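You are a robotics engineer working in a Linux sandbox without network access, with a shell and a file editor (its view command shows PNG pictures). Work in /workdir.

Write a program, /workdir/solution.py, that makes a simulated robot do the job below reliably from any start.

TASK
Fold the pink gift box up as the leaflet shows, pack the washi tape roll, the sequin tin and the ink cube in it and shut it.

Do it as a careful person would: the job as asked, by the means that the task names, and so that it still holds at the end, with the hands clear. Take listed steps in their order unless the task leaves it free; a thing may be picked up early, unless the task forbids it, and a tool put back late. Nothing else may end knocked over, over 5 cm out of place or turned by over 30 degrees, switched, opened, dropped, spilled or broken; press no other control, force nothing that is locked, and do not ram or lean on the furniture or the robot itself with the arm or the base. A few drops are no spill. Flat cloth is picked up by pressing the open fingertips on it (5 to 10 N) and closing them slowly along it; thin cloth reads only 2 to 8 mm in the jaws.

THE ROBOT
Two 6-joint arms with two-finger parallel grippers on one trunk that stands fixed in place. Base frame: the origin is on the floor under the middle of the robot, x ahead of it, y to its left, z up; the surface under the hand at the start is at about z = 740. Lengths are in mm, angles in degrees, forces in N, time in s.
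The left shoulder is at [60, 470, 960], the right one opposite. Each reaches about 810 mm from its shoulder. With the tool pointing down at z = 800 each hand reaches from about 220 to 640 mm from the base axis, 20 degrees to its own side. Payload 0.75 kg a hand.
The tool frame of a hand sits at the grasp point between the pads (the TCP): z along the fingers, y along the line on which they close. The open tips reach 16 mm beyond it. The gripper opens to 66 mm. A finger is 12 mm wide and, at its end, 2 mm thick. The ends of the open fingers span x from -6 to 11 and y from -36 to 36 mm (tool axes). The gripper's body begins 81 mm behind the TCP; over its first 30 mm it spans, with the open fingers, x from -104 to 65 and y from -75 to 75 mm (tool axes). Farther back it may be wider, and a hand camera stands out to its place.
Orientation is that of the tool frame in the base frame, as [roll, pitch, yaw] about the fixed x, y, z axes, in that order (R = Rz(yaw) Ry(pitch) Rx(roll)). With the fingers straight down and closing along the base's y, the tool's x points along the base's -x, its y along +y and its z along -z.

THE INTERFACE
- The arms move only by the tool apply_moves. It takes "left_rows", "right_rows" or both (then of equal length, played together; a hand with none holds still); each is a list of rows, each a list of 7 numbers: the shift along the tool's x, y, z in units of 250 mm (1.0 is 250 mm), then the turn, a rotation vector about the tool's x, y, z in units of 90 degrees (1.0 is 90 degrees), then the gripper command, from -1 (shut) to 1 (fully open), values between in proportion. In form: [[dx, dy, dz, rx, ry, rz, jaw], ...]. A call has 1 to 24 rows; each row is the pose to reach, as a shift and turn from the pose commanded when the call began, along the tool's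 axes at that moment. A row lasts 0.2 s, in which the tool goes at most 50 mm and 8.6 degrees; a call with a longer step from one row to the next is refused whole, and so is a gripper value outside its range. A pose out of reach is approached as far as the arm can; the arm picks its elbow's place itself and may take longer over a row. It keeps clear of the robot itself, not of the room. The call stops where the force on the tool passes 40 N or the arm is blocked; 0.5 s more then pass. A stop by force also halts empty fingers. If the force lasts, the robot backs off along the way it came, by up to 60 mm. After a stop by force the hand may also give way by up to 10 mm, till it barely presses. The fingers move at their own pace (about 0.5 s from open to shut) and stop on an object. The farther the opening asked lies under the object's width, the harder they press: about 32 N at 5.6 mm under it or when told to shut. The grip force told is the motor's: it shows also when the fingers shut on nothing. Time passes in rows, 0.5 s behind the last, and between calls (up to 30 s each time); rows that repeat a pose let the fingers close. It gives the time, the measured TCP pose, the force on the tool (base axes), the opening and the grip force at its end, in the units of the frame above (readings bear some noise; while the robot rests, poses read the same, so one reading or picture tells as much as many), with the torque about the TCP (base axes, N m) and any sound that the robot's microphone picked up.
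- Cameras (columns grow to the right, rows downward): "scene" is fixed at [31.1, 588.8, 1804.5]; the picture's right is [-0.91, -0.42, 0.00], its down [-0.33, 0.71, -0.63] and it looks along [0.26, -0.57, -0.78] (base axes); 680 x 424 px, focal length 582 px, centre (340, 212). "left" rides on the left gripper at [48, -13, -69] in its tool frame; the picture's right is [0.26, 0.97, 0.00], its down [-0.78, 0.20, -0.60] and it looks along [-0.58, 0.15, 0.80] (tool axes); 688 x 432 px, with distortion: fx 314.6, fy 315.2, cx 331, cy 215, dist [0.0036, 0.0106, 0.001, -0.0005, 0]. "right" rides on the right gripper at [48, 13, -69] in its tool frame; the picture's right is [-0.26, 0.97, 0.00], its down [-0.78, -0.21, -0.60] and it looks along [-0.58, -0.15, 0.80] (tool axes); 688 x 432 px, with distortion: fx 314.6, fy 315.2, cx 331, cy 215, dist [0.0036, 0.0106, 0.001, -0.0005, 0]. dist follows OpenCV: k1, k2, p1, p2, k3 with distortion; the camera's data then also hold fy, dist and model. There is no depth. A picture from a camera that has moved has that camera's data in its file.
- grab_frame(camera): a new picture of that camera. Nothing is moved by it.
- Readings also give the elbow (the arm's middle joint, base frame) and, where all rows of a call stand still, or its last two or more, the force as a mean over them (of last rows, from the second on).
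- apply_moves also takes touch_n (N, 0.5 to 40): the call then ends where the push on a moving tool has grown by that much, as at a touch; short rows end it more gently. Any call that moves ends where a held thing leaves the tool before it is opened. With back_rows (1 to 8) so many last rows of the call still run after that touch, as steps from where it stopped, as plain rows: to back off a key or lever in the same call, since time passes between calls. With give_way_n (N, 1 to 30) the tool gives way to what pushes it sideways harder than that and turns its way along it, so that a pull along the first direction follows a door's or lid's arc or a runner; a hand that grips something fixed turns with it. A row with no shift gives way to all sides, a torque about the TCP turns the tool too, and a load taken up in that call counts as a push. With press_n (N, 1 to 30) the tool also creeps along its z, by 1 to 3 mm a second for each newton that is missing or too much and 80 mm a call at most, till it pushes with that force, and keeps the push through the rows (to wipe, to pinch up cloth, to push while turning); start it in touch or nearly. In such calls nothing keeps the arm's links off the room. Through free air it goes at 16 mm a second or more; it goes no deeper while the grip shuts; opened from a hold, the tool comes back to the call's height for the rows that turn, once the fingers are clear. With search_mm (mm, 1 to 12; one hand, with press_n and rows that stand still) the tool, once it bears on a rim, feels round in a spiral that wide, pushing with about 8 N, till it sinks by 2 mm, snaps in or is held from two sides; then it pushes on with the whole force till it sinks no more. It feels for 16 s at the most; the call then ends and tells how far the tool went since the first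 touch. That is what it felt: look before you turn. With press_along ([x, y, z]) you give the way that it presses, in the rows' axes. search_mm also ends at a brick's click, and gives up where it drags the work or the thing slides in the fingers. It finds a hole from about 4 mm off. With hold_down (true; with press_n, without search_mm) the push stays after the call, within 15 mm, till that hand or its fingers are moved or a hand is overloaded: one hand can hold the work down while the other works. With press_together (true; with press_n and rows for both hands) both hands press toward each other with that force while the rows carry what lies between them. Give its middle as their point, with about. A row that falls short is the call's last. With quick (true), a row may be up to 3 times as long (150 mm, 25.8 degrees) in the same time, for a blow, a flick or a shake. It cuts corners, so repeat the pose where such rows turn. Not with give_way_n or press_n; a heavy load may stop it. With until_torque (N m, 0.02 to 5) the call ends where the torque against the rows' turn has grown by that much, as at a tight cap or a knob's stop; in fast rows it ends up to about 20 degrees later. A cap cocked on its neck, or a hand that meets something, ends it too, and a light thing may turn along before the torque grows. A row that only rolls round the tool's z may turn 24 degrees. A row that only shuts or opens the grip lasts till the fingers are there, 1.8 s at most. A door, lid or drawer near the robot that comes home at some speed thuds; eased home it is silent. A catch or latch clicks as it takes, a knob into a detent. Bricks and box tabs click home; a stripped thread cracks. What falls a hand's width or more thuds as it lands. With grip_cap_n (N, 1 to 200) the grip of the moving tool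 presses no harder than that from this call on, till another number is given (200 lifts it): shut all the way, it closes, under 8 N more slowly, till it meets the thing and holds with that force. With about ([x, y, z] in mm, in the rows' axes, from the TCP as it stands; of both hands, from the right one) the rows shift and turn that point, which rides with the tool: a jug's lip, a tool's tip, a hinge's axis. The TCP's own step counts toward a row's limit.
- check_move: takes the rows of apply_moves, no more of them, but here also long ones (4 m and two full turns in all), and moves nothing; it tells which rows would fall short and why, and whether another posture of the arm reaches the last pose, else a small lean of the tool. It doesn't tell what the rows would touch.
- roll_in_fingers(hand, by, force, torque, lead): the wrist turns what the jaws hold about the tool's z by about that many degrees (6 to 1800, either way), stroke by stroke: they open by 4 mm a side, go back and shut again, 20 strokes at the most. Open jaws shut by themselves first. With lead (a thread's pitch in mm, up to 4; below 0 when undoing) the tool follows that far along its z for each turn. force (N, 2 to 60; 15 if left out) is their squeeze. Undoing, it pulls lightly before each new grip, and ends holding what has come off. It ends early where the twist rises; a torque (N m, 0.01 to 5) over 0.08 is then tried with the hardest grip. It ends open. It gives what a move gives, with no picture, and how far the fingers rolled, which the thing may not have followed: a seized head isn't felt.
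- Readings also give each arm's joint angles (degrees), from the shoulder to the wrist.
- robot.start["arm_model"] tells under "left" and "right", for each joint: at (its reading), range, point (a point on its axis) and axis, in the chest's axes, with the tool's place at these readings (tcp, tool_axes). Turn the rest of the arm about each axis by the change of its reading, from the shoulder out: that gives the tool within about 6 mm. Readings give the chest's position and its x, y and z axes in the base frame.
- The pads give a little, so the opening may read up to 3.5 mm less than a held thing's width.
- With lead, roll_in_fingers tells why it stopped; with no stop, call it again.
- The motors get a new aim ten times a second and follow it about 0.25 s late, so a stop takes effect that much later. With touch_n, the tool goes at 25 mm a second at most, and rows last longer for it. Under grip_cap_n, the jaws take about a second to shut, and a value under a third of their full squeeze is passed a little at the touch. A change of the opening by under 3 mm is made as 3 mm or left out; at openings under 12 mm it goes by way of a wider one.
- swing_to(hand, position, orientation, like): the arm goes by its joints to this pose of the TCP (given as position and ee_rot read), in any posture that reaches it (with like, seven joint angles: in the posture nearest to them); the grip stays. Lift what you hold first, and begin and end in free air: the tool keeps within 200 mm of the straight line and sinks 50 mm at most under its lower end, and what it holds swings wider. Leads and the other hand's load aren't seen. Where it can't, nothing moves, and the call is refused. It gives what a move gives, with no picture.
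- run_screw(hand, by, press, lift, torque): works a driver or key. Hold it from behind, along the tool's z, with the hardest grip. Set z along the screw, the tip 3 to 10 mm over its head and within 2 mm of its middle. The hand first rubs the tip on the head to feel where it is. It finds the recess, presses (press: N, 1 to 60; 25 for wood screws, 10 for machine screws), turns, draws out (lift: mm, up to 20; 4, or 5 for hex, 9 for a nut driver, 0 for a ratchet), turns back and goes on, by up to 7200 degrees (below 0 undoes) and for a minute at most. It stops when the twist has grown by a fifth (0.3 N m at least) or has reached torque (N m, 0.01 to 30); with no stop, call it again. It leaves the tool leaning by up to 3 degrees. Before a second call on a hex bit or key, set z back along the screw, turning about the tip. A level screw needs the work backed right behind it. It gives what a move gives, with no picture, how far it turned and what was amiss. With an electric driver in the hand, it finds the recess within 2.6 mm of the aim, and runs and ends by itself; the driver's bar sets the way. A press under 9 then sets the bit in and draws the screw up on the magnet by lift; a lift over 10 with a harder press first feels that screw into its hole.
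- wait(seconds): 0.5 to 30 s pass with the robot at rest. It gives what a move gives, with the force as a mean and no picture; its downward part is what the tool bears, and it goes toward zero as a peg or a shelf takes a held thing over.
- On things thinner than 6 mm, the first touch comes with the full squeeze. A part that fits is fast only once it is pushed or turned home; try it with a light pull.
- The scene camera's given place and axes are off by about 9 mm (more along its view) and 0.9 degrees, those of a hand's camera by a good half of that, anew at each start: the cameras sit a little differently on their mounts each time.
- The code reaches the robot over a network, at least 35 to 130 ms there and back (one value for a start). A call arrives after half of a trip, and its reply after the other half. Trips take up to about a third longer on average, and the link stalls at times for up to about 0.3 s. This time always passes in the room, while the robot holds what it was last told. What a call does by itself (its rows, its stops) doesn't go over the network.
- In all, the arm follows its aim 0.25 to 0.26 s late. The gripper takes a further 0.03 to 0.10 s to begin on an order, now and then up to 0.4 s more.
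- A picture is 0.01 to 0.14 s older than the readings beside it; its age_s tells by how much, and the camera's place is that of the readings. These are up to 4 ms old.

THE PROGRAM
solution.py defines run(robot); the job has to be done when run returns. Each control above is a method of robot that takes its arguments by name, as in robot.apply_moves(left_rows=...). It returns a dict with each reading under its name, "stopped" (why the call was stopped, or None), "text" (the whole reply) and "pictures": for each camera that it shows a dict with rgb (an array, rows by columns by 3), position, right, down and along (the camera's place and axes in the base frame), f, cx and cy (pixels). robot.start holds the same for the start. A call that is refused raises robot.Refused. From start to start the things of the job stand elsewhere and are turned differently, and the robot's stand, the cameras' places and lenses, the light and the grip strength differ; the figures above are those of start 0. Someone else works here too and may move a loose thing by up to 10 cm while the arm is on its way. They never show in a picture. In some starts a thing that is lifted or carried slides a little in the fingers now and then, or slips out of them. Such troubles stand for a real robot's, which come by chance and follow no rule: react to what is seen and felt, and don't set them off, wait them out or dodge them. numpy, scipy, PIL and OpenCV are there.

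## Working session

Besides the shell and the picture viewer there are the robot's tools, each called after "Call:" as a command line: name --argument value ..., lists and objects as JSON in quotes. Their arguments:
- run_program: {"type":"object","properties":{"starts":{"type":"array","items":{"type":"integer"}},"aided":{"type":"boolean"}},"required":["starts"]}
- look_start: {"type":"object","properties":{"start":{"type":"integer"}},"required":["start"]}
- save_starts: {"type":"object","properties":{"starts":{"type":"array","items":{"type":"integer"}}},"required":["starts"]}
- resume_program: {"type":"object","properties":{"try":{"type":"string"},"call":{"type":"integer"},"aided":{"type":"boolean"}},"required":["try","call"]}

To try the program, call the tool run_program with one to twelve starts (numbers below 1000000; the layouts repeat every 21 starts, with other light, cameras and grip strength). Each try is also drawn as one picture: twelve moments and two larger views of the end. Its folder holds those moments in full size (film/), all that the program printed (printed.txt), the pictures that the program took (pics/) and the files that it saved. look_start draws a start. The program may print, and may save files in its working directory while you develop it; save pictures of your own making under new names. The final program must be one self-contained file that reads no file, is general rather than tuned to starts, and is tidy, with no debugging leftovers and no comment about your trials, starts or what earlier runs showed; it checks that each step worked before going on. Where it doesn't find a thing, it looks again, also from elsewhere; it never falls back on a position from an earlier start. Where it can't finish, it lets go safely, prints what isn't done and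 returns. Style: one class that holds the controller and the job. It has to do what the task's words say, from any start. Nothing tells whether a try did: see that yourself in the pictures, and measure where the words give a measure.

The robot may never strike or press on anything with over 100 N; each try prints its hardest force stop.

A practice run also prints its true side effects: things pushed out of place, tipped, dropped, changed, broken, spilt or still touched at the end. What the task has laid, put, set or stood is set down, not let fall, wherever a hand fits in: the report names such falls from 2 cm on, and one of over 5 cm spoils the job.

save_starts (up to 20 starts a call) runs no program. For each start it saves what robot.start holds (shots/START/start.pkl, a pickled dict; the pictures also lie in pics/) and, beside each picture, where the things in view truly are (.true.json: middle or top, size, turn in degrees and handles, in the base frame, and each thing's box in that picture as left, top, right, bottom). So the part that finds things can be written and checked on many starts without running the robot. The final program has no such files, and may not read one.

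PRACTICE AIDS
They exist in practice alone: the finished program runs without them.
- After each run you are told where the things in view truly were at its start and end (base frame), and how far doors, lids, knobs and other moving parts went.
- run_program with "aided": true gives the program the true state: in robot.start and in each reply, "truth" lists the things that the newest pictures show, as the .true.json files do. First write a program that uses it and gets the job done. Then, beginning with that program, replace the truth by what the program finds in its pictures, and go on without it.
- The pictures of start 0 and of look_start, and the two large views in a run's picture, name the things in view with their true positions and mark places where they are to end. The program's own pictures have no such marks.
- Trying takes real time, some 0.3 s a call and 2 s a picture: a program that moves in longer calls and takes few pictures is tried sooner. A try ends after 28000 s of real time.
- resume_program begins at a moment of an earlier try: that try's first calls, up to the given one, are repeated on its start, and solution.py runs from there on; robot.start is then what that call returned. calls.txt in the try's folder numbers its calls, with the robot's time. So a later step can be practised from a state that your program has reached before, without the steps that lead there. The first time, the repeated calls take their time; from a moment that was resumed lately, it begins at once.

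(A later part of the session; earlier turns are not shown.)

Call:
run_program --starts '[22,23,24,25,27,28,29,30,31,32,33,35]' --aided true

```text
start 22: the program ran to its end; ended at 1323 s after 675 calls; force stops 0; side effects: none; picture: runs/081_start22/film.png
truly, at the start (base frame, mm): pink gift box middle [397.0, 3.0, 741.0], turned -162.0 degrees; washi tape roll middle [291.0, -288.0, 750.0], turned -82.0 degrees; pink gift box inside top [398.0, 1.0, 743.0], turned -162.0 degrees; sequin tin middle [419.0, -334.0, 750.0], turned -103.0 degrees; ink cube middle [579.0, -297.0, 750.0], turned -101.0 degrees; price board middle [409.0, -487.0, 777.0], turned -90.0 degrees; ball nut middle [329.0, -455.0, 752.0], turned -90.0 degrees; header sign middle [489.0, -487.0, 779.0], turned -90.0 degrees; ball nut middle [329.0, -519.0, 752.0], turned -90.0 degrees; stand post middle [574.0, -452.0, 835.0], turned -90.0 degrees; parts holder middle [492.0, -487.0, 752.0], turned -90.0 degrees; pink gift box lid flap middle [480.0, -252.0, 741.0], turned to 0.0 degrees (shut 90.0, open 0.0); pink gift box right lid wing middle [366.0, -203.0, 741.0], turned to 0.0 degrees (shut 90.0, open 0.0); stand post middle [574.0, -522.0, 835.0], turned -90.0 degrees; pink gift box right side middle [298.0, -29.0, 741.0], turned to 0.0 degrees (shut 90.0, open 0.0); pink gift box right front ear middle [268.0, 63.0, 741.0], turned to -0.0 degrees (shut 90.0, open 0.0)
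truly, at the end (base frame, mm): pink gift box middle [394.0, 31.0, 741.0], turned 168.0 degrees; pink gift box inside top [394.0, 29.0, 743.0], turned 168.0 degrees; ball nut middle [329.0, -455.0, 752.0], turned -90.0 degrees; pink gift box wall top middle [408.0, 98.0, 787.0], turned to 86.9 degrees (shut 90.0, open 0.0); price board middle [409.0, -487.0, 777.0], turned -90.0 degrees; pink gift box front wall middle [409.0, 101.0, 764.0], turned to 89.4 degrees (shut 90.0, open 0.0); pink gift box inner wall middle [407.0, 94.0, 765.0], turned to 92.1 degrees (shut 90.0, open 0.0); pink gift box lid flap middle [407.0, 90.0, 762.0], turned to 84.2 degrees (shut 90.0, open 0.0); header sign middle [489.0, -487.0, 779.0], turned -90.0 degrees; ball nut middle [329.0, -519.0, 752.0], turned -90.0 degrees; pink gift box right side middle [315.0, 48.0, 764.0], turned to 91.4 degrees (shut 90.0, open 0.0); pink gift box right lid wing middle [319.0, 42.0, 766.0], turned to 95.5 degrees (shut 90.0, open 0.0); stand post middle [574.0, -452.0, 835.0], turned -90.0 degrees; pink gift box back wall middle [379.0, -40.0, 764.0], turned to 87.4 degrees (shut 90.0, open 0.0); pink gift box lid middle [392.0, 24.0, 783.0], turned to 95.4 degrees (shut 90.0, open 0.0); pink gift box right back ear middle [325.0, -25.0, 763.0], turned to 89.5 degrees (shut 90.0, open 0.0)
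truly, parts that move: pink gift box lid flap turns from 90 (shut) to 0 (open) degrees: 0 at the start, -12.2 to 107.2 on the way, 84.2 at the end; pink gift box right lid wing turns from 90 (shut) to 0 (open) degrees: 0 at the start, 0 to 162.4 on the way, 95.5 at the end; pink gift box right side turns from 90 (shut) to 0 (open) degrees: 0 at the start, 0 to 157.1 on the way, 91.4 at the end; pink gift box right front ear turns from 90 (shut) to 0 (open) degrees: -0 at the start, -59.3 to 159.7 on the way, 89.6 at the end; pink gift box right back ear turns from 90 (shut) to 0 (open) degrees: 0 at the start, -66.8 to 159 on the way, 89.5 at the end; pink gift box lid turns from 90 (shut) to 0 (open) degrees: 0 at the start, -0.4 to 95.5 on the way, 95.4 at the end; pink gift box back wall turns from 90 (shut) to 0 (open) degrees: -0 at the start, -0.9 to 90.7 on the way, 87.4 at the end; pink gift box front wall turns from 90 (shut) to 0 (open) degrees: -0 at the start, -0.9 to 91.1 on the way, 89.4 at the end
real 2409s cpu 81s ['#673 t1317 press the lid home (from 658): [394  33 -12]  BW84(87) LID99(95) FLAP114(84) fBE95(89) nBE96(90)', 'The box is folded, packed and shut.']

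start 23: the program ran to its end; ended at 1523 s after 824 calls; force stops 0; side effects: none; picture: runs/081_start23/film.png
truly, at the start (base frame, mm): pink gift box middle [444.0, 2.0, 741.0], turned 171.0 degrees; washi tape roll middle [302.0, -311.0, 750.0], turned -92.0 degrees; pink gift box inside top [444.0, 0.0, 743.0], turned 171.0 degrees; sequin tin middle [412.0, -341.0, 750.0], turned -111.0 degrees; ink cube middle [547.0, -327.0, 750.0], turned -106.0 degrees; pink gift box right side middle [341.0, 18.0, 741.0], turned to 0.0 degrees (shut 90.0, open 0.0); pink gift box right back ear middle [327.0, -75.0, 741.0], turned to 0.0 degrees (shut 90.0, open 0.0); pink gift box right front ear middle [356.0, 113.0, 741.0], turned to -0.0 degrees (shut 90.0, open 0.0); pink gift box right lid wing middle [322.0, -168.0, 741.0], turned to 0.0 degrees (shut 90.0, open 0.0); pink gift box back wall middle [429.0, -91.0, 741.0], turned to -0.0 degrees (shut 90.0, open 0.0); pink gift box front wall middle [458.0, 95.0, 741.0], turned to -0.0 degrees (shut 90.0, open 0.0); price board middle [409.0, -487.0, 777.0], turned -90.0 degrees; ball nut middle [329.0, -455.0, 752.0], turned -90.0 degrees; pink gift box lid flap middle [403.0, -263.0, 741.0], turned to 0.0 degrees (shut 90.0, open 0.0); pink gift box lid middle [416.0, -179.0, 741.0], turned to 0.0 degrees (shut 90.0, open 0.0); pink gift box wall top middle [462.0, 120.0, 741.0], turned to -0.0 degrees (shut 90.0, open 0.0)
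truly, at the end (base frame, mm): pink gift box middle [386.0, 26.0, 741.0], turned 169.0 degrees; pink gift box inside top [386.0, 24.0, 743.0], turned 169.0 degrees; ball nut middle [329.0, -455.0, 752.0], turned -90.0 degrees; pink gift box wall top middle [399.0, 93.0, 787.0], turned to 82.3 degrees (shut 90.0, open 0.0); price board middle [409.0, -487.0, 777.0], turned -90.0 degrees; pink gift box front wall middle [400.0, 96.0, 764.0], turned to 89.4 degrees (shut 90.0, open 0.0); pink gift box inner wall middle [399.0, 89.0, 765.0], turned to 96.7 degrees (shut 90.0, open 0.0); pink gift box lid flap middle [398.0, 85.0, 762.0], turned to 84.2 degrees (shut 90.0, open 0.0); header sign middle [489.0, -487.0, 779.0], turned -90.0 degrees; ball nut middle [329.0, -519.0, 752.0], turned -90.0 degrees; pink gift box right side middle [307.0, 41.0, 764.0], turned to 91.3 degrees (shut 90.0, open 0.0); pink gift box back wall middle [372.0, -46.0, 764.0], turned to 87.4 degrees (shut 90.0, open 0.0); pink gift box right lid wing middle [311.0, 35.0, 766.0], turned to 95.5 degrees (shut 90.0, open 0.0); stand post middle [574.0, -452.0, 835.0], turned -90.0 degrees; pink gift box right back ear middle [318.0, -31.0, 763.0], turned to 89.4 degrees (shut 90.0, open 0.0); pink gift box lid middle [385.0, 19.0, 783.0], turned to 95.4 degrees (shut 90.0, open 0.0)
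truly, parts that move: pink gift box right side turns from 90 (shut) to 0 (open) degrees: 0 at the start, 0 to 157 on the way, 91.3 at the end; pink gift box right back ear turns from 90 (shut) to 0 (open) degrees: 0 at the start, -66.6 to 160.4 on the way, 89.4 at the end; pink gift box right front ear turns from 90 (shut) to 0 (open) degrees: -0 at the start, -60.2 to 163.3 on the way, 89.6 at the end; pink gift box right lid wing turns from 90 (shut) to 0 (open) degrees: 0 at the start, 0 to 162.5 on the way, 95.5 at the end; pink gift box back wall turns from 90 (shut) to 0 (open) degrees: -0 at the start, -0.8 to 90.7 on the way, 87.4 at the end; pink gift box front wall turns from 90 (shut) to 0 (open) degrees: -0 at the start, -0.5 to 91.2 on the way, 89.4 at the end; pink gift box lid flap turns from 90 (shut) to 0 (open) degrees: 0 at the start, -13.6 to 107.7 on the way, 84.2 at the end; pink gift box lid turns from 90 (shut) to 0 (open) degrees: 0 at the start, -0.2 to 95.4 on the way, 95.4 at the end
real 2528s cpu 90s ['#822 t1516 press the lid home (from 801): [393  28 -11]  RIM90(82) IN90(97) BW87(87) LID97(95) FLAP67(84) nBE9', 'The box is folded, packed and shut.']

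start 24: the program ran to its end; ended at 1287 s after 663 calls; force stops 0; side effects: none; picture: runs/081_start24/film.png
truly, at the start (base frame, mm): pink gift box middle [416.0, 35.0, 741.0], turned 179.0 degrees; washi tape roll middle [380.0, -333.0, 750.0], turned -89.0 degrees; pink gift box inside top [416.0, 33.0, 743.0], turned 179.0 degrees; sequin tin middle [453.0, -317.0, 750.0], turned -84.0 degrees; ink cube middle [537.0, -336.0, 750.0], turned -82.0 degrees; price board middle [409.0, -487.0, 777.0], turned -90.0 degrees; pink gift box right side middle [312.0, 37.0, 741.0], turned to 0.0 degrees (shut 90.0, open 0.0); ball nut middle [329.0, -455.0, 752.0], turned -90.0 degrees; pink gift box right back ear middle [310.0, -57.0, 741.0], turned to 0.0 degrees (shut 90.0, open 0.0); header sign middle [489.0, -487.0, 779.0], turned -90.0 degrees; stand post middle [574.0, -452.0, 835.0], turned -90.0 degrees; pink gift box right front ear middle [314.0, 134.0, 741.0], turned to -0.0 degrees (shut 90.0, open 0.0); ball nut middle [329.0, -519.0, 752.0], turned -90.0 degrees; pink gift box lid flap middle [411.0, -233.0, 741.0], turned to 0.0 degrees (shut 90.0, open 0.0); pink gift box back wall middle [414.0, -59.0, 741.0], turned to -0.0 degrees (shut 90.0, open 0.0); stand post middle [574.0, -522.0, 835.0], turned -90.0 degrees
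truly, at the end (base frame, mm): pink gift box middle [388.0, 43.0, 741.0], turned 169.0 degrees; pink gift box inside top [388.0, 41.0, 743.0], turned 169.0 degrees; pink gift box wall top middle [402.0, 110.0, 787.0], turned to 85.4 degrees (shut 90.0, open 0.0); ball nut middle [329.0, -455.0, 752.0], turned -90.0 degrees; pink gift box front wall middle [402.0, 113.0, 764.0], turned to 89.4 degrees (shut 90.0, open 0.0); pink gift box inner wall middle [401.0, 106.0, 765.0], turned to 93.7 degrees (shut 90.0, open 0.0); price board middle [409.0, -487.0, 777.0], turned -90.0 degrees; pink gift box lid flap middle [400.0, 102.0, 762.0], turned to 84.2 degrees (shut 90.0, open 0.0); pink gift box right side middle [309.0, 58.0, 764.0], turned to 91.3 degrees (shut 90.0, open 0.0); pink gift box right lid wing middle [314.0, 52.0, 766.0], turned to 95.5 degrees (shut 90.0, open 0.0); header sign middle [489.0, -487.0, 779.0], turned -90.0 degrees; ball nut middle [329.0, -519.0, 752.0], turned -90.0 degrees; pink gift box lid middle [387.0, 36.0, 783.0], turned to 95.4 degrees (shut 90.0, open 0.0); stand post middle [574.0, -452.0, 835.0], turned -90.0 degrees; pink gift box back wall middle [374.0, -29.0, 764.0], turned to 87.4 degrees (shut 90.0, open 0.0); parts holder middle [492.0, -487.0, 752.0], turned -90.0 degrees
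truly, parts that move: pink gift box right side turns from 90 (shut) to 0 (open) degrees: 0 at the start, 0 to 156.7 on the way, 91.3 at the end; pink gift box right back ear turns from 90 (shut) to 0 (open) degrees: 0 at the start, -65.5 to 158.9 on the way, 89.5 at the end; pink gift box right front ear turns from 90 (shut) to 0 (open) degrees: -0 at the start, -58.1 to 159.3 on the way, 89.6 at the end; pink gift box lid flap turns from 90 (shut) to 0 (open) degrees: 0 at the start, -11.5 to 107.6 on the way, 84.2 at the end; pink gift box back wall turns from 90 (shut) to 0 (open) degrees: -0 at the start, -0.7 to 90.7 on the way, 87.4 at the end; pink gift box right lid wing turns from 90 (shut) to 0 (open) degrees: 0 at the start, 0 to 162.3 on the way, 95.5 at the end; pink gift box lid turns from 90 (shut) to 0 (open) degrees: 0 at the start, -0.2 to 95.4 on the way, 95.4 at the end; pink gift box left lid wing turns from 90 (shut) to 0 (open) degrees: 0 at the start, 0 to 163.4 on the way, 95.9 at the end
real 2341s cpu 81s ['#661 t1280 press the lid home (from 648): [395  40 -11]  RIM90(85) BW88(87) LID96(95) FLAP65(84) nBE95(90)', 'The box is folded, packed and shut.']

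start 25: the program ran to its end; ended at 1336 s after 698 calls; force stops 0; side effects: none; picture: runs/081_start25/film.png
truly, at the start (base frame, mm): pink gift box middle [366.0, 27.0, 741.0], turned -166.0 degrees; washi tape roll middle [313.0, -355.0, 750.0], turned -76.0 degrees; pink gift box inside top [366.0, 26.0, 743.0], turned -166.0 degrees; sequin tin middle [474.0, -352.0, 750.0], turned -81.0 degrees; ink cube middle [545.0, -274.0, 750.0], turned -59.0 degrees; pink gift box right side middle [265.0, 3.0, 741.0], turned to 0.0 degrees (shut 90.0, open 0.0); pink gift box right back ear middle [287.0, -88.0, 741.0], turned to 0.0 degrees (shut 90.0, open 0.0); pink gift box right front ear middle [242.0, 97.0, 741.0], turned to -0.0 degrees (shut 90.0, open 0.0); pink gift box back wall middle [388.0, -64.0, 741.0], turned to -0.0 degrees (shut 90.0, open 0.0); pink gift box front wall middle [344.0, 119.0, 741.0], turned to -0.0 degrees (shut 90.0, open 0.0); pink gift box wall top middle [338.0, 144.0, 741.0], turned to -0.0 degrees (shut 90.0, open 0.0); pink gift box inner wall middle [332.0, 169.0, 741.0], turned to 0.0 degrees (shut 90.0, open 0.0); pink gift box left side middle [467.0, 52.0, 741.0], turned to 0.0 degrees (shut 90.0, open 0.0); pink gift box right lid wing middle [318.0, -176.0, 741.0], turned to 0.0 degrees (shut 90.0, open 0.0); price board middle [409.0, -487.0, 777.0], turned -90.0 degrees; ball nut middle [329.0, -455.0, 752.0], turned -90.0 degrees
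truly, at the end (base frame, mm): pink gift box middle [388.0, 27.0, 741.0], turned 168.0 degrees; pink gift box inside top [388.0, 26.0, 743.0], turned 168.0 degrees; pink gift box wall top middle [403.0, 94.0, 787.0], turned to 85.4 degrees (shut 90.0, open 0.0); ball nut middle [329.0, -455.0, 752.0], turned -90.0 degrees; pink gift box front wall middle [404.0, 98.0, 764.0], turned to 89.4 degrees (shut 90.0, open 0.0); price board middle [409.0, -487.0, 777.0], turned -90.0 degrees; pink gift box inner wall middle [402.0, 91.0, 765.0], turned to 93.7 degrees (shut 90.0, open 0.0); pink gift box lid flap middle [401.0, 86.0, 762.0], turned to 84.2 degrees (shut 90.0, open 0.0); header sign middle [489.0, -487.0, 779.0], turned -90.0 degrees; ball nut middle [329.0, -519.0, 752.0], turned -90.0 degrees; pink gift box right side middle [309.0, 45.0, 764.0], turned to 89.8 degrees (shut 90.0, open 0.0); pink gift box right lid wing middle [313.0, 39.0, 766.0], turned to 94.3 degrees (shut 90.0, open 0.0); pink gift box lid middle [387.0, 21.0, 783.0], turned to 95.4 degrees (shut 90.0, open 0.0); pink gift box back wall middle [373.0, -44.0, 764.0], turned to 87.4 degrees (shut 90.0, open 0.0); stand post middle [574.0, -452.0, 835.0], turned -90.0 degrees; pink gift box right back ear middle [319.0, -27.0, 764.0], turned to 89.4 degrees (shut 90.0, open 0.0)
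truly, parts that move: pink gift box right side turns from 90 (shut) to 0 (open) degrees: 0 at the start, 0 to 157.5 on the way, 89.8 at the end; pink gift box right back ear turns from 90 (shut) to 0 (open) degrees: 0 at the start, -68.2 to 159.5 on the way, 89.4 at the end; pink gift box right front ear turns from 90 (shut) to 0 (open) degrees: -0 at the start, -60.3 to 161 on the way, 89.6 at the end; pink gift box back wall turns from 90 (shut) to 0 (open) degrees: -0 at the start, -0.9 to 90.6 on the way, 87.4 at the end; pink gift box front wall turns from 90 (shut) to 0 (open) degrees: -0 at the start, -1 to 90.8 on the way, 89.4 at the end; pink gift box wall top turns from 90 (shut) to 0 (open) degrees: -0 at the start, -0 to 97.7 on the way, 85.4 at the end; pink gift box inner wall turns from 90 (shut) to 0 (open) degrees: 0 at the start, 0 to 109.3 on the way, 93.7 at the end; pink gift box left side turns from 90 (shut) to 0 (open) degrees: 0 at the start, 0 to 158.3 on the way, 91.1 at the end
real 2316s cpu 82s ['#696 t1330 press the lid home (from 680): [390  34 -11]  RIM90(85) BW88(87) LID96(95) FLAP111(84) fBE97(89) fW', 'The box is folded, packed and shut.']

start 27: the program ran to its end; ended at 1368 s after 694 calls; force stops 1, the hardest at 40 N; side effects: none; picture: runs/081_start27/film.png
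truly, at the start (base frame, mm): pink gift box middle [429.0, 17.0, 741.0], turned 173.0 degrees; washi tape roll middle [342.0, -314.0, 750.0], turned -99.0 degrees; pink gift box inside top [429.0, 15.0, 743.0], turned 173.0 degrees; sequin tin middle [467.0, -339.0, 750.0], turned -68.0 degrees; ink cube middle [536.0, -327.0, 750.0], turned -99.0 degrees; stand post middle [574.0, -452.0, 835.0], turned -90.0 degrees; header sign middle [489.0, -487.0, 779.0], turned -90.0 degrees; price board middle [409.0, -487.0, 777.0], turned -90.0 degrees; stand post middle [574.0, -522.0, 835.0], turned -90.0 degrees; parts holder middle [492.0, -487.0, 752.0], turned -90.0 degrees; ball nut middle [329.0, -455.0, 752.0], turned -90.0 degrees; pink gift box lid flap middle [394.0, -248.0, 741.0], turned to 0.0 degrees (shut 90.0, open 0.0); ball nut middle [329.0, -519.0, 752.0], turned -90.0 degrees; pink gift box left lid wing middle [498.0, -180.0, 741.0], turned to 0.0 degrees (shut 90.0, open 0.0); pink gift box right side middle [326.0, 30.0, 741.0], turned to 0.0 degrees (shut 90.0, open 0.0); pink gift box lid middle [405.0, -165.0, 741.0], turned to 0.0 degrees (shut 90.0, open 0.0)
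truly, at the end (base frame, mm): pink gift box middle [403.0, 35.0, 741.0], turned 169.0 degrees; pink gift box inside top [403.0, 34.0, 743.0], turned 169.0 degrees; pink gift box wall top middle [416.0, 103.0, 787.0], turned to 88.6 degrees (shut 90.0, open 0.0); ball nut middle [329.0, -455.0, 752.0], turned -90.0 degrees; price board middle [409.0, -487.0, 777.0], turned -90.0 degrees; pink gift box front wall middle [417.0, 106.0, 764.0], turned to 89.4 degrees (shut 90.0, open 0.0); pink gift box lid flap middle [414.0, 95.0, 762.0], turned to 84.2 degrees (shut 90.0, open 0.0); header sign middle [489.0, -487.0, 779.0], turned -90.0 degrees; pink gift box right side middle [323.0, 51.0, 764.0], turned to 91.5 degrees (shut 90.0, open 0.0); ball nut middle [329.0, -519.0, 752.0], turned -90.0 degrees; pink gift box right lid wing middle [328.0, 45.0, 766.0], turned to 95.9 degrees (shut 90.0, open 0.0); stand post middle [574.0, -452.0, 835.0], turned -90.0 degrees; pink gift box lid middle [402.0, 29.0, 783.0], turned to 95.4 degrees (shut 90.0, open 0.0); parts holder middle [492.0, -487.0, 752.0], turned -90.0 degrees; pink gift box back wall middle [389.0, -36.0, 764.0], turned to 87.4 degrees (shut 90.0, open 0.0); pink gift box right back ear middle [335.0, -21.0, 763.0], turned to 89.5 degrees (shut 90.0, open 0.0)
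truly, parts that move: pink gift box lid flap turns from 90 (shut) to 0 (open) degrees: 0 at the start, -11.1 to 107.3 on the way, 84.2 at the end; pink gift box left lid wing turns from 90 (shut) to 0 (open) degrees: 0 at the start, -0.7 to 162.4 on the way, 95.5 at the end; pink gift box right side turns from 90 (shut) to 0 (open) degrees: 0 at the start, 0 to 157.3 on the way, 91.5 at the end; pink gift box lid turns from 90 (shut) to 0 (open) degrees: 0 at the start, -0.2 to 95.4 on the way, 95.4 at the end; pink gift box right lid wing turns from 90 (shut) to 0 (open) degrees: 0 at the start, 0 to 163.4 on the way, 95.9 at the end; pink gift box right back ear turns from 90 (shut) to 0 (open) degrees: 0 at the start, -67.7 to 159.4 on the way, 89.5 at the end; pink gift box right front ear turns from 90 (shut) to 0 (open) degrees: -0 at the start, -59.6 to 160.1 on the way, 89.6 at the end; pink gift box front wall turns from 90 (shut) to 0 (open) degrees: -0 at the start, -1 to 91.1 on the way, 89.4 at the end
real 2354s cpu 82s ['#692 t1361 press the lid home (from 671): [398  36 -12] ERR[-0.4  3.3  0.3] BW83(87) LID99(95) FLAP65(84) fBE9', 'The box is folded, packed and shut.']

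start 28: the program ran to its end; ended at 1355 s after 685 calls; force stops 0; side effects: none; picture: runs/081_start28/film.png
truly, at the start (base frame, mm): pink gift box middle [470.0, 31.0, 741.0], turned 162.0 degrees; washi tape roll middle [372.0, -304.0, 750.0], turned -100.0 degrees; pink gift box inside top [470.0, 29.0, 743.0], turned 162.0 degrees; sequin tin middle [507.0, -318.0, 750.0], turned -42.0 degrees; ink cube middle [581.0, -301.0, 750.0], turned -112.0 degrees; pink gift box lid flap middle [387.0, -224.0, 741.0], turned to 0.0 degrees (shut 90.0, open 0.0); pink gift box lid middle [413.0, -143.0, 741.0], turned to 0.0 degrees (shut 90.0, open 0.0); pink gift box right lid wing middle [323.0, -117.0, 741.0], turned to 0.0 degrees (shut 90.0, open 0.0); pink gift box left lid wing middle [501.0, -176.0, 741.0], turned to 0.0 degrees (shut 90.0, open 0.0); pink gift box right back ear middle [342.0, -26.0, 741.0], turned to 0.0 degrees (shut 90.0, open 0.0); pink gift box back wall middle [441.0, -59.0, 741.0], turned to -0.0 degrees (shut 90.0, open 0.0); pink gift box right side middle [371.0, 63.0, 741.0], turned to 0.0 degrees (shut 90.0, open 0.0); ball nut middle [379.0, -505.0, 752.0], turned -90.0 degrees; pink gift box left back ear middle [540.0, -91.0, 741.0], turned to 0.0 degrees (shut 90.0, open 0.0); price board middle [459.0, -537.0, 777.0], turned -90.0 degrees; pink gift box right front ear middle [402.0, 155.0, 741.0], turned to -0.0 degrees (shut 90.0, open 0.0)
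truly, at the end (base frame, mm): pink gift box middle [403.0, 37.0, 741.0], turned 169.0 degrees; pink gift box inside top [402.0, 35.0, 743.0], turned 169.0 degrees; pink gift box wall top middle [415.0, 104.0, 787.0], turned to 84.5 degrees (shut 90.0, open 0.0); pink gift box front wall middle [416.0, 107.0, 764.0], turned to 89.4 degrees (shut 90.0, open 0.0); pink gift box inner wall middle [415.0, 100.0, 765.0], turned to 94.6 degrees (shut 90.0, open 0.0); pink gift box lid flap middle [414.0, 96.0, 762.0], turned to 84.2 degrees (shut 90.0, open 0.0); ball nut middle [379.0, -505.0, 752.0], turned -90.0 degrees; pink gift box right side middle [323.0, 52.0, 764.0], turned to 90.4 degrees (shut 90.0, open 0.0); pink gift box right lid wing middle [329.0, 45.0, 766.0], turned to 100.1 degrees (shut 90.0, open 0.0); pink gift box lid middle [401.0, 30.0, 783.0], turned to 95.4 degrees (shut 90.0, open 0.0); pink gift box back wall middle [389.0, -35.0, 764.0], turned to 87.4 degrees (shut 90.0, open 0.0); price board middle [459.0, -537.0, 777.0], turned -90.0 degrees; pink gift box right back ear middle [335.0, -20.0, 764.0], turned to 89.4 degrees (shut 90.0, open 0.0); ball nut middle [379.0, -569.0, 752.0], turned -90.0 degrees; header sign middle [539.0, -537.0, 779.0], turned -90.0 degrees; pink gift box left side middle [483.0, 22.0, 764.0], turned to 90.5 degrees (shut 90.0, open 0.0)
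truly, parts that move: pink gift box lid flap turns from 90 (shut) to 0 (open) degrees: 0 at the start, -12.8 to 107.1 on the way, 84.2 at the end; pink gift box lid turns from 90 (shut) to 0 (open) degrees: 0 at the start, -0.3 to 95.4 on the way, 95.4 at the end; pink gift box right lid wing turns from 90 (shut) to 0 (open) degrees: 0 at the start, 0 to 170.4 on the way, 100.1 at the end; pink gift box left lid wing turns from 90 (shut) to 0 (open) degrees: 0 at the start, 0 to 163 on the way, 95.8 at the end; pink gift box right back ear turns from 90 (shut) to 0 (open) degrees: 0 at the start, -68.1 to 159.4 on the way, 89.4 at the end; pink gift box back wall turns from 90 (shut) to 0 (open) degrees: -0 at the start, -0.8 to 90.7 on the way, 87.4 at the end; pink gift box right side turns from 90 (shut) to 0 (open) degrees: 0 at the start, 0 to 157.6 on the way, 90.4 at the end; pink gift box left back ear turns from 90 (shut) to 0 (open) degrees: 0 at the start, -69.6 to 159.9 on the way, 89.4 at the end
real 2433s cpu 82s ['#683 t1348 press the lid home (from 671): [403  35 -11]  RIM90(84) IN90(95) BW86(87) LID98(95) FLAP65(84) fBE9', 'The box is folded, packed and shut.']

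start 29: the program ran to its end; ended at 1360 s after 693 calls; force stops 0; side effects: none; picture: runs/081_start29/film.png
truly, at the start (base frame, mm): pink gift box middle [443.0, 19.0, 741.0], turned -167.0 degrees; washi tape roll middle [314.0, -280.0, 750.0], turned -108.0 degrees; pink gift box inside top [443.0, 18.0, 743.0], turned -167.0 degrees; sequin tin middle [443.0, -335.0, 750.0], turned -52.0 degrees; ink cube middle [506.0, -331.0, 750.0], turned -88.0 degrees; pink gift box right side middle [341.0, -4.0, 741.0], turned to 0.0 degrees (shut 90.0, open 0.0); pink gift box right front ear middle [319.0, 90.0, 741.0], turned to -0.0 degrees (shut 90.0, open 0.0); pink gift box right back ear middle [363.0, -96.0, 741.0], turned to 0.0 degrees (shut 90.0, open 0.0); pink gift box front wall middle [421.0, 111.0, 741.0], turned to -0.0 degrees (shut 90.0, open 0.0); pink gift box back wall middle [464.0, -73.0, 741.0], turned to -0.0 degrees (shut 90.0, open 0.0); pink gift box wall top middle [415.0, 136.0, 741.0], turned to -0.0 degrees (shut 90.0, open 0.0); pink gift box inner wall middle [410.0, 161.0, 741.0], turned to 0.0 degrees (shut 90.0, open 0.0); pink gift box right lid wing middle [393.0, -183.0, 741.0], turned to 0.0 degrees (shut 90.0, open 0.0); pink gift box left side middle [544.0, 43.0, 741.0], turned to 0.0 degrees (shut 90.0, open 0.0); price board middle [409.0, -487.0, 777.0], turned -90.0 degrees; pink gift box lid middle [484.0, -159.0, 741.0], turned to 0.0 degrees (shut 90.0, open 0.0)
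truly, at the end (base frame, mm): pink gift box middle [395.0, 34.0, 741.0], turned 168.0 degrees; pink gift box inside top [395.0, 32.0, 743.0], turned 168.0 degrees; pink gift box wall top middle [409.0, 101.0, 787.0], turned to 87.4 degrees (shut 90.0, open 0.0); ball nut middle [329.0, -455.0, 752.0], turned -90.0 degrees; pink gift box front wall middle [410.0, 104.0, 764.0], turned to 89.4 degrees (shut 90.0, open 0.0); price board middle [409.0, -487.0, 777.0], turned -90.0 degrees; pink gift box inner wall middle [408.0, 97.0, 765.0], turned to 91.7 degrees (shut 90.0, open 0.0); pink gift box lid flap middle [407.0, 93.0, 762.0], turned to 84.2 degrees (shut 90.0, open 0.0); header sign middle [489.0, -487.0, 779.0], turned -90.0 degrees; pink gift box right side middle [316.0, 50.0, 764.0], turned to 90.3 degrees (shut 90.0, open 0.0); ball nut middle [329.0, -519.0, 752.0], turned -90.0 degrees; pink gift box right lid wing middle [320.0, 44.0, 766.0], turned to 95.0 degrees (shut 90.0, open 0.0); stand post middle [574.0, -452.0, 835.0], turned -90.0 degrees; pink gift box lid middle [394.0, 27.0, 783.0], turned to 95.4 degrees (shut 90.0, open 0.0); pink gift box back wall middle [381.0, -37.0, 764.0], turned to 87.4 degrees (shut 90.0, open 0.0); parts holder middle [492.0, -487.0, 752.0], turned -90.0 degrees
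truly, parts that move: pink gift box right side turns from 90 (shut) to 0 (open) degrees: 0 at the start, 0 to 156.3 on the way, 90.3 at the end; pink gift box right front ear turns from 90 (shut) to 0 (open) degrees: -0 at the start, -57.4 to 157.9 on the way, 89.6 at the end; pink gift box right back ear turns from 90 (shut) to 0 (open) degrees: 0 at the start, -64.5 to 159.8 on the way, 89.4 at the end; pink gift box front wall turns from 90 (shut) to 0 (open) degrees: -0 at the start, -0.6 to 90.8 on the way, 89.4 at the end; pink gift box back wall turns from 90 (shut) to 0 (open) degrees: -0 at the start, -0.8 to 90.7 on the way, 87.4 at the end; pink gift box wall top turns from 90 (shut) to 0 (open) degrees: -0 at the start, -0 to 97.7 on the way, 87.4 at the end; pink gift box inner wall turns from 90 (shut) to 0 (open) degrees: 0 at the start, 0 to 109.6 on the way, 91.7 at the end; pink gift box right lid wing turns from 90 (shut) to 0 (open) degrees: 0 at the start, 0 to 162 on the way, 95 at the end
real 2361s cpu 83s ['#691 t1353 press the lid home (from 677): [392  36 -12]  BW87(87) LID95(95) FLAP63(84) fBE97(89) nBE94(89)', 'The box is folded, packed and shut.']

start 30: the program ran to its end; ended at 1550 s after 852 calls; force stops 0; side effects: none; picture: runs/081_start30/film.png
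truly, at the start (base frame, mm): pink gift box middle [429.0, 49.0, 741.0], turned -168.0 degrees; washi tape roll middle [365.0, -335.0, 750.0], turned -63.0 degrees; pink gift box inside top [430.0, 48.0, 743.0], turned -168.0 degrees; sequin tin middle [471.0, -330.0, 750.0], turned -90.0 degrees; ink cube middle [547.0, -297.0, 750.0], turned -112.0 degrees; pink gift box lid flap middle [484.0, -213.0, 741.0], turned to 0.0 degrees (shut 90.0, open 0.0); price board middle [409.0, -487.0, 777.0], turned -90.0 degrees; pink gift box right lid wing middle [375.0, -152.0, 741.0], turned to 0.0 degrees (shut 90.0, open 0.0); stand post middle [574.0, -452.0, 835.0], turned -90.0 degrees; ball nut middle [329.0, -455.0, 752.0], turned -90.0 degrees; header sign middle [489.0, -487.0, 779.0], turned -90.0 degrees; pink gift box right side middle [327.0, 28.0, 741.0], turned to 0.0 degrees (shut 90.0, open 0.0); pink gift box lid middle [467.0, -130.0, 741.0], turned to 0.0 degrees (shut 90.0, open 0.0); pink gift box right front ear middle [308.0, 123.0, 741.0], turned to -0.0 degrees (shut 90.0, open 0.0); pink gift box front wall middle [410.0, 142.0, 741.0], turned to -0.0 degrees (shut 90.0, open 0.0); pink gift box right back ear middle [347.0, -63.0, 741.0], turned to 0.0 degrees (shut 90.0, open 0.0)
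truly, at the end (base frame, mm): pink gift box middle [393.0, 32.0, 741.0], turned 167.0 degrees; pink gift box inside top [392.0, 30.0, 743.0], turned 167.0 degrees; pink gift box wall top middle [409.0, 98.0, 787.0], turned to 85.4 degrees (shut 90.0, open 0.0); ball nut middle [329.0, -455.0, 752.0], turned -90.0 degrees; pink gift box front wall middle [409.0, 102.0, 764.0], turned to 89.4 degrees (shut 90.0, open 0.0); price board middle [409.0, -487.0, 777.0], turned -90.0 degrees; pink gift box inner wall middle [408.0, 95.0, 765.0], turned to 93.6 degrees (shut 90.0, open 0.0); pink gift box lid flap middle [407.0, 90.0, 762.0], turned to 84.2 degrees (shut 90.0, open 0.0); header sign middle [489.0, -487.0, 779.0], turned -90.0 degrees; pink gift box right side middle [314.0, 51.0, 764.0], turned to 91.7 degrees (shut 90.0, open 0.0); pink gift box right lid wing middle [318.0, 44.0, 766.0], turned to 95.4 degrees (shut 90.0, open 0.0); ball nut middle [329.0, -519.0, 752.0], turned -90.0 degrees; stand post middle [574.0, -452.0, 835.0], turned -90.0 degrees; pink gift box lid middle [391.0, 25.0, 783.0], turned to 95.4 degrees (shut 90.0, open 0.0); pink gift box back wall middle [376.0, -39.0, 764.0], turned to 87.4 degrees (shut 90.0, open 0.0); parts holder middle [492.0, -487.0, 752.0], turned -90.0 degrees
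truly, parts that move: pink gift box lid flap turns from 90 (shut) to 0 (open) degrees: 0 at the start, -10.9 to 106.5 on the way, 84.2 at the end; pink gift box right lid wing turns from 90 (shut) to 0 (open) degrees: 0 at the start, 0 to 166.4 on the way, 95.4 at the end; pink gift box right side turns from 90 (shut) to 0 (open) degrees: 0 at the start, 0 to 156.3 on the way, 91.7 at the end; pink gift box lid turns from 90 (shut) to 0 (open) degrees: 0 at the start, -0.2 to 95.4 on the way, 95.4 at the end; pink gift box right front ear turns from 90 (shut) to 0 (open) degrees: -0 at the start, -59 to 159.9 on the way, 89.6 at the end; pink gift box front wall turns from 90 (shut) to 0 (open) degrees: -0 at the start, -1.4 to 91.3 on the way, 89.4 at the end; pink gift box right back ear turns from 90 (shut) to 0 (open) degrees: 0 at the start, -64.5 to 159.5 on the way, 89.5 at the end; pink gift box wall top turns from 90 (shut) to 0 (open) degrees: -0 at the start, -2.9 to 97.3 on the way, 85.4 at the end
real 2656s cpu 95s ['#850 t1544 press the lid home (from 836): [389  34 -13]  RIM90(85) BW88(87) LID97(95) FLAP106(84) fW101(96)', 'The box is folded, packed and shut.']

start 31: the program ran to its end; ended at 1490 s after 755 calls; force stops 1, the hardest at 40 N; side effects: none; picture: runs/081_start31/film.png
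truly, at the start (base frame, mm): pink gift box middle [421.0, 36.0, 741.0], turned -169.0 degrees; washi tape roll middle [388.0, -304.0, 750.0], turned -110.0 degrees; pink gift box inside top [421.0, 34.0, 743.0], turned -169.0 degrees; sequin tin middle [517.0, -320.0, 750.0], turned -84.0 degrees; ink cube middle [588.0, -326.0, 750.0], turned -109.0 degrees; ball nut middle [379.0, -405.0, 752.0], turned -90.0 degrees; pink gift box right lid wing middle [365.0, -165.0, 741.0], turned to 0.0 degrees (shut 90.0, open 0.0); price board middle [459.0, -437.0, 777.0], turned -90.0 degrees; pink gift box lid flap middle [473.0, -226.0, 741.0], turned to 0.0 degrees (shut 90.0, open 0.0); pink gift box right side middle [319.0, 16.0, 741.0], turned to 0.0 degrees (shut 90.0, open 0.0); pink gift box lid middle [457.0, -144.0, 741.0], turned to -0.0 degrees (shut 90.0, open 0.0); ball nut middle [379.0, -469.0, 752.0], turned -90.0 degrees; pink gift box right back ear middle [337.0, -76.0, 741.0], turned to 0.0 degrees (shut 90.0, open 0.0); pink gift box right front ear middle [300.0, 111.0, 741.0], turned to -0.0 degrees (shut 90.0, open 0.0); header sign middle [539.0, -437.0, 779.0], turned -90.0 degrees; stand post middle [624.0, -402.0, 835.0], turned -90.0 degrees
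truly, at the end (base frame, mm): pink gift box middle [390.0, 37.0, 741.0], turned 168.0 degrees; pink gift box inside top [390.0, 35.0, 743.0], turned 168.0 degrees; ball nut middle [379.0, -405.0, 752.0], turned -90.0 degrees; pink gift box wall top middle [405.0, 104.0, 787.0], turned to 89.3 degrees (shut 90.0, open 0.0); price board middle [459.0, -437.0, 777.0], turned -90.0 degrees; pink gift box front wall middle [405.0, 107.0, 764.0], turned to 89.4 degrees (shut 90.0, open 0.0); ball nut middle [379.0, -469.0, 752.0], turned -90.0 degrees; pink gift box inner wall middle [404.0, 100.0, 764.0], turned to 89.8 degrees (shut 90.0, open 0.0); pink gift box lid flap middle [403.0, 96.0, 762.0], turned to 84.2 degrees (shut 90.0, open 0.0); pink gift box right side middle [311.0, 54.0, 764.0], turned to 90.7 degrees (shut 90.0, open 0.0); pink gift box right lid wing middle [316.0, 48.0, 766.0], turned to 97.6 degrees (shut 90.0, open 0.0); header sign middle [539.0, -437.0, 779.0], turned -90.0 degrees; pink gift box lid middle [389.0, 30.0, 783.0], turned to 95.4 degrees (shut 90.0, open 0.0); pink gift box back wall middle [375.0, -34.0, 764.0], turned to 87.4 degrees (shut 90.0, open 0.0); pink gift box right back ear middle [322.0, -18.0, 764.0], turned to 89.4 degrees (shut 90.0, open 0.0); parts holder middle [542.0, -437.0, 752.0], turned -90.0 degrees
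truly, parts that move: pink gift box right lid wing turns from 90 (shut) to 0 (open) degrees: 0 at the start, 0 to 165.6 on the way, 97.6 at the end; pink gift box lid flap turns from 90 (shut) to 0 (open) degrees: 0 at the start, -12.7 to 107.2 on the way, 84.2 at the end; pink gift box right side turns from 90 (shut) to 0 (open) degrees: 0 at the start, 0 to 157.2 on the way, 90.7 at the end; pink gift box lid turns from 90 (shut) to 0 (open) degrees: -0 at the start, -0.3 to 95.4 on the way, 95.4 at the end; pink gift box right back ear turns from 90 (shut) to 0 (open) degrees: 0 at the start, -67.2 to 159.4 on the way, 89.4 at the end; pink gift box right front ear turns from 90 (shut) to 0 (open) degrees: -0 at the start, -59.4 to 162.5 on the way, 89.6 at the end; pink gift box front wall turns from 90 (shut) to 0 (open) degrees: -0 at the start, -0.3 to 90.9 on the way, 89.4 at the end; pink gift box wall top turns from 90 (shut) to 0 (open) degrees: -0 at the start, -0.9 to 97.7 on the way, 89.3 at the end
real 2589s cpu 84s ['#753 t1483 press the lid home (from 740): [396  36 -12]  BW86(87) LID98(95) FLAP112(84) fBE98(89) nBE95(89)', 'The box is folded, packed and shut.']

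start 32: the program ran to its end; ended at 1363 s after 713 calls; force stops 0; side effects: none; picture: runs/081_start32/film.png
truly, at the start (base frame, mm): pink gift box middle [479.0, 24.0, 741.0], turned 177.0 degrees; washi tape roll middle [385.0, -322.0, 750.0], turned -61.0 degrees; pink gift box inside top [479.0, 23.0, 743.0], turned 177.0 degrees; sequin tin middle [479.0, -322.0, 750.0], turned -64.0 degrees; ink cube middle [561.0, -334.0, 750.0], turned -99.0 degrees; pink gift box right side middle [375.0, 30.0, 741.0], turned to 0.0 degrees (shut 90.0, open 0.0); pink gift box right back ear middle [370.0, -64.0, 741.0], turned to 0.0 degrees (shut 90.0, open 0.0); price board middle [409.0, -487.0, 777.0], turned -90.0 degrees; pink gift box back wall middle [474.0, -70.0, 741.0], turned to -0.0 degrees (shut 90.0, open 0.0); pink gift box right front ear middle [380.0, 126.0, 741.0], turned to -0.0 degrees (shut 90.0, open 0.0); ball nut middle [329.0, -455.0, 752.0], turned -90.0 degrees; header sign middle [489.0, -487.0, 779.0], turned -90.0 degrees; pink gift box right lid wing middle [376.0, -157.0, 741.0], turned to 0.0 degrees (shut 90.0, open 0.0); stand post middle [574.0, -452.0, 835.0], turned -90.0 degrees; pink gift box lid flap middle [465.0, -243.0, 741.0], turned to 0.0 degrees (shut 90.0, open 0.0); pink gift box front wall middle [484.0, 119.0, 741.0], turned to -0.0 degrees (shut 90.0, open 0.0)
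truly, at the end (base frame, mm): pink gift box middle [397.0, 31.0, 741.0], turned 167.0 degrees; pink gift box inside top [397.0, 29.0, 743.0], turned 167.0 degrees; pink gift box right front ear middle [362.0, 110.0, 764.0], turned to 89.6 degrees (shut 90.0, open 0.0); pink gift box wall top middle [413.0, 98.0, 787.0], turned to 87.5 degrees (shut 90.0, open 0.0); ball nut middle [329.0, -455.0, 752.0], turned -90.0 degrees; pink gift box front wall middle [414.0, 101.0, 764.0], turned to 89.4 degrees (shut 90.0, open 0.0); price board middle [409.0, -487.0, 777.0], turned -90.0 degrees; pink gift box inner wall middle [412.0, 94.0, 765.0], turned to 91.5 degrees (shut 90.0, open 0.0); pink gift box lid flap middle [411.0, 89.0, 762.0], turned to 84.2 degrees (shut 90.0, open 0.0); pink gift box right side middle [318.0, 50.0, 764.0], turned to 89.8 degrees (shut 90.0, open 0.0); header sign middle [489.0, -487.0, 779.0], turned -90.0 degrees; pink gift box right lid wing middle [323.0, 44.0, 766.0], turned to 95.9 degrees (shut 90.0, open 0.0); ball nut middle [329.0, -519.0, 752.0], turned -90.0 degrees; stand post middle [574.0, -452.0, 835.0], turned -90.0 degrees; pink gift box lid middle [396.0, 24.0, 783.0], turned to 95.4 degrees (shut 90.0, open 0.0); pink gift box back wall middle [380.0, -40.0, 764.0], turned to 87.4 degrees (shut 90.0, open 0.0)
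truly, parts that move: pink gift box right side turns from 90 (shut) to 0 (open) degrees: 0 at the start, 0 to 156.5 on the way, 89.8 at the end; pink gift box right back ear turns from 90 (shut) to 0 (open) degrees: 0 at the start, -65.1 to 161.2 on the way, 89.4 at the end; pink gift box back wall turns from 90 (shut) to 0 (open) degrees: -0 at the start, -0.6 to 90.7 on the way, 87.4 at the end; pink gift box right front ear turns from 90 (shut) to 0 (open) degrees: -0 at the start, -57.4 to 157.2 on the way, 89.6 at the end; pink gift box right lid wing turns from 90 (shut) to 0 (open) degrees: 0 at the start, -3.1 to 162.9 on the way, 95.9 at the end; pink gift box lid flap turns from 90 (shut) to 0 (open) degrees: 0 at the start, -13.3 to 105.9 on the way, 84.2 at the end; pink gift box front wall turns from 90 (shut) to 0 (open) degrees: -0 at the start, -1.1 to 90.7 on the way, 89.4 at the end; pink gift box lid turns from 90 (shut) to 0 (open) degrees: 0 at the start, -0.3 to 95.4 on the way, 95.4 at the end
real 2340s cpu 84s ['#711 t1356 press the lid home (from 697): [396  36 -13]  BW86(87) LID97(95) FLAP114(84) fBE96(89) nBE95(89)', 'The box is folded, packed and shut.']

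start 33: the program ran to its end; ended at 1349 s after 699 calls; force stops 0; side effects: none; picture: runs/081_start33/film.png
truly, at the start (base frame, mm): pink gift box middle [430.0, 27.0, 741.0], turned -179.0 degrees; washi tape roll middle [292.0, -289.0, 750.0], turned -80.0 degrees; pink gift box inside top [430.0, 25.0, 743.0], turned -179.0 degrees; sequin tin middle [466.0, -363.0, 750.0], turned -86.0 degrees; ink cube middle [534.0, -363.0, 750.0], turned -116.0 degrees; pink gift box right side middle [326.0, 25.0, 741.0], turned to 0.0 degrees (shut 90.0, open 0.0); pink gift box right front ear middle [324.0, 122.0, 741.0], turned to -0.0 degrees (shut 90.0, open 0.0); pink gift box right back ear middle [328.0, -68.0, 741.0], turned to 0.0 degrees (shut 90.0, open 0.0); price board middle [409.0, -487.0, 777.0], turned -90.0 degrees; pink gift box front wall middle [428.0, 121.0, 741.0], turned to -0.0 degrees (shut 90.0, open 0.0); header sign middle [489.0, -487.0, 779.0], turned -90.0 degrees; stand post middle [574.0, -452.0, 835.0], turned -90.0 degrees; pink gift box back wall middle [431.0, -67.0, 741.0], turned to -0.0 degrees (shut 90.0, open 0.0); pink gift box wall top middle [428.0, 147.0, 741.0], turned to -0.0 degrees (shut 90.0, open 0.0); pink gift box inner wall middle [427.0, 173.0, 741.0], turned to 0.0 degrees (shut 90.0, open 0.0); stand post middle [574.0, -522.0, 835.0], turned -90.0 degrees
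truly, at the end (base frame, mm): pink gift box middle [388.0, 33.0, 741.0], turned 168.0 degrees; pink gift box inside top [387.0, 32.0, 743.0], turned 168.0 degrees; pink gift box wall top middle [402.0, 100.0, 787.0], turned to 85.8 degrees (shut 90.0, open 0.0); ball nut middle [329.0, -455.0, 752.0], turned -90.0 degrees; pink gift box front wall middle [402.0, 104.0, 764.0], turned to 89.4 degrees (shut 90.0, open 0.0); price board middle [409.0, -487.0, 777.0], turned -90.0 degrees; pink gift box inner wall middle [401.0, 97.0, 765.0], turned to 93.2 degrees (shut 90.0, open 0.0); pink gift box lid flap middle [400.0, 92.0, 762.0], turned to 84.2 degrees (shut 90.0, open 0.0); header sign middle [489.0, -487.0, 779.0], turned -90.0 degrees; pink gift box right side middle [308.0, 49.0, 764.0], turned to 91.0 degrees (shut 90.0, open 0.0); ball nut middle [329.0, -519.0, 752.0], turned -90.0 degrees; pink gift box right lid wing middle [313.0, 43.0, 766.0], turned to 95.3 degrees (shut 90.0, open 0.0); pink gift box lid middle [386.0, 26.0, 783.0], turned to 95.4 degrees (shut 90.0, open 0.0); stand post middle [574.0, -452.0, 835.0], turned -90.0 degrees; pink gift box back wall middle [373.0, -38.0, 764.0], turned to 87.4 degrees (shut 90.0, open 0.0); parts holder middle [492.0, -487.0, 752.0], turned -90.0 degrees
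truly, parts that move: pink gift box right side turns from 90 (shut) to 0 (open) degrees: 0 at the start, 0 to 157 on the way, 91 at the end; pink gift box right front ear turns from 90 (shut) to 0 (open) degrees: -0 at the start, -58.9 to 159.4 on the way, 89.6 at the end; pink gift box right back ear turns from 90 (shut) to 0 (open) degrees: 0 at the start, -66.9 to 162.2 on the way, 89.4 at the end; pink gift box front wall turns from 90 (shut) to 0 (open) degrees: -0 at the start, -1.2 to 91.1 on the way, 89.4 at the end; pink gift box back wall turns from 90 (shut) to 0 (open) degrees: -0 at the start, -0.7 to 90.7 on the way, 87.4 at the end; pink gift box wall top turns from 90 (shut) to 0 (open) degrees: -0 at the start, -0 to 98.1 on the way, 85.8 at the end; pink gift box inner wall turns from 90 (shut) to 0 (open) degrees: 0 at the start, 0 to 109.5 on the way, 93.2 at the end; pink gift box lid flap turns from 90 (shut) to 0 (open) degrees: 0 at the start, -12.1 to 107.8 on the way, 84.2 at the end
real 2342s cpu 80s ['#697 t1342 press the lid home (from 681): [391  35 -11]  RIM90(86) BW86(87) LID97(95) FLAP115(84) fBE94(90) fW', 'The box is folded, packed and shut.']

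start 35: the program ran to its end; ended at 1418 s after 728 calls; force stops 0; side effects: none; picture: runs/081_start35/film.png
truly, at the start (base frame, mm): pink gift box middle [447.0, 39.0, 741.0], turned 175.0 degrees; washi tape roll middle [357.0, -304.0, 750.0], turned -119.0 degrees; pink gift box inside top [446.0, 37.0, 743.0], turned 175.0 degrees; sequin tin middle [533.0, -312.0, 750.0], turned -74.0 degrees; ink cube middle [664.0, -264.0, 750.0], turned -110.0 degrees; ball nut middle [379.0, -405.0, 752.0], turned -90.0 degrees; price board middle [459.0, -437.0, 777.0], turned -90.0 degrees; pink gift box right side middle [343.0, 47.0, 741.0], turned to 0.0 degrees (shut 90.0, open 0.0); pink gift box lid flap middle [425.0, -228.0, 741.0], turned to 0.0 degrees (shut 90.0, open 0.0); pink gift box right back ear middle [336.0, -46.0, 741.0], turned to 0.0 degrees (shut 90.0, open 0.0); ball nut middle [379.0, -469.0, 752.0], turned -90.0 degrees; pink gift box right front ear middle [351.0, 144.0, 741.0], turned to -0.0 degrees (shut 90.0, open 0.0); header sign middle [539.0, -437.0, 779.0], turned -90.0 degrees; pink gift box right lid wing middle [338.0, -139.0, 741.0], turned to 0.0 degrees (shut 90.0, open 0.0); pink gift box lid middle [432.0, -144.0, 741.0], turned to 0.0 degrees (shut 90.0, open 0.0); pink gift box back wall middle [439.0, -55.0, 741.0], turned to -0.0 degrees (shut 90.0, open 0.0)
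truly, at the end (base frame, mm): pink gift box middle [385.0, 32.0, 741.0], turned 168.0 degrees; pink gift box inside top [384.0, 30.0, 743.0], turned 168.0 degrees; ball nut middle [379.0, -405.0, 752.0], turned -90.0 degrees; pink gift box wall top middle [399.0, 99.0, 787.0], turned to 85.9 degrees (shut 90.0, open 0.0); price board middle [459.0, -438.0, 777.0], turned -90.0 degrees; pink gift box front wall middle [400.0, 102.0, 764.0], turned to 89.4 degrees (shut 90.0, open 0.0); pink gift box inner wall middle [398.0, 95.0, 765.0], turned to 93.2 degrees (shut 90.0, open 0.0); ball nut middle [379.0, -469.0, 752.0], turned -90.0 degrees; pink gift box lid flap middle [397.0, 91.0, 762.0], turned to 84.2 degrees (shut 90.0, open 0.0); pink gift box right side middle [305.0, 49.0, 764.0], turned to 91.2 degrees (shut 90.0, open 0.0); pink gift box right lid wing middle [310.0, 43.0, 766.0], turned to 94.9 degrees (shut 90.0, open 0.0); header sign middle [539.0, -438.0, 779.0], turned -90.0 degrees; pink gift box lid middle [383.0, 25.0, 783.0], turned to 95.4 degrees (shut 90.0, open 0.0); pink gift box back wall middle [369.0, -39.0, 764.0], turned to 87.4 degrees (shut 90.0, open 0.0); pink gift box right back ear middle [316.0, -23.0, 763.0], turned to 89.4 degrees (shut 90.0, open 0.0); parts holder middle [542.0, -438.0, 752.0], turned -90.0 degrees
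truly, parts that move: pink gift box right side turns from 90 (shut) to 0 (open) degrees: 0 at the start, 0 to 157.3 on the way, 91.2 at the end; pink gift box lid flap turns from 90 (shut) to 0 (open) degrees: 0 at the start, -12.1 to 107.2 on the way, 84.2 at the end; pink gift box right back ear turns from 90 (shut) to 0 (open) degrees: 0 at the start, -67.7 to 159.2 on the way, 89.4 at the end; pink gift box right front ear turns from 90 (shut) to 0 (open) degrees: -0 at the start, -59.3 to 158.6 on the way, 89.6 at the end; pink gift box right lid wing turns from 90 (shut) to 0 (open) degrees: 0 at the start, -0.5 to 161.9 on the way, 94.9 at the end; pink gift box lid turns from 90 (shut) to 0 (open) degrees: 0 at the start, -0.2 to 95.5 on the way, 95.4 at the end; pink gift box back wall turns from 90 (shut) to 0 (open) degrees: -0 at the start, -0.8 to 90.7 on the way, 87.4 at the end; pink gift box left lid wing turns from 90 (shut) to 0 (open) degrees: 0 at the start, -1.1 to 168.2 on the way, 98.7 at the end
real 2411s cpu 82s ['#726 t1411 press the lid home (from 710): [389  32 -13]  RIM90(86) BW87(87) LID97(95) FLAP63(84) nBE95(89)', 'The box is folded, packed and shut.']
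```

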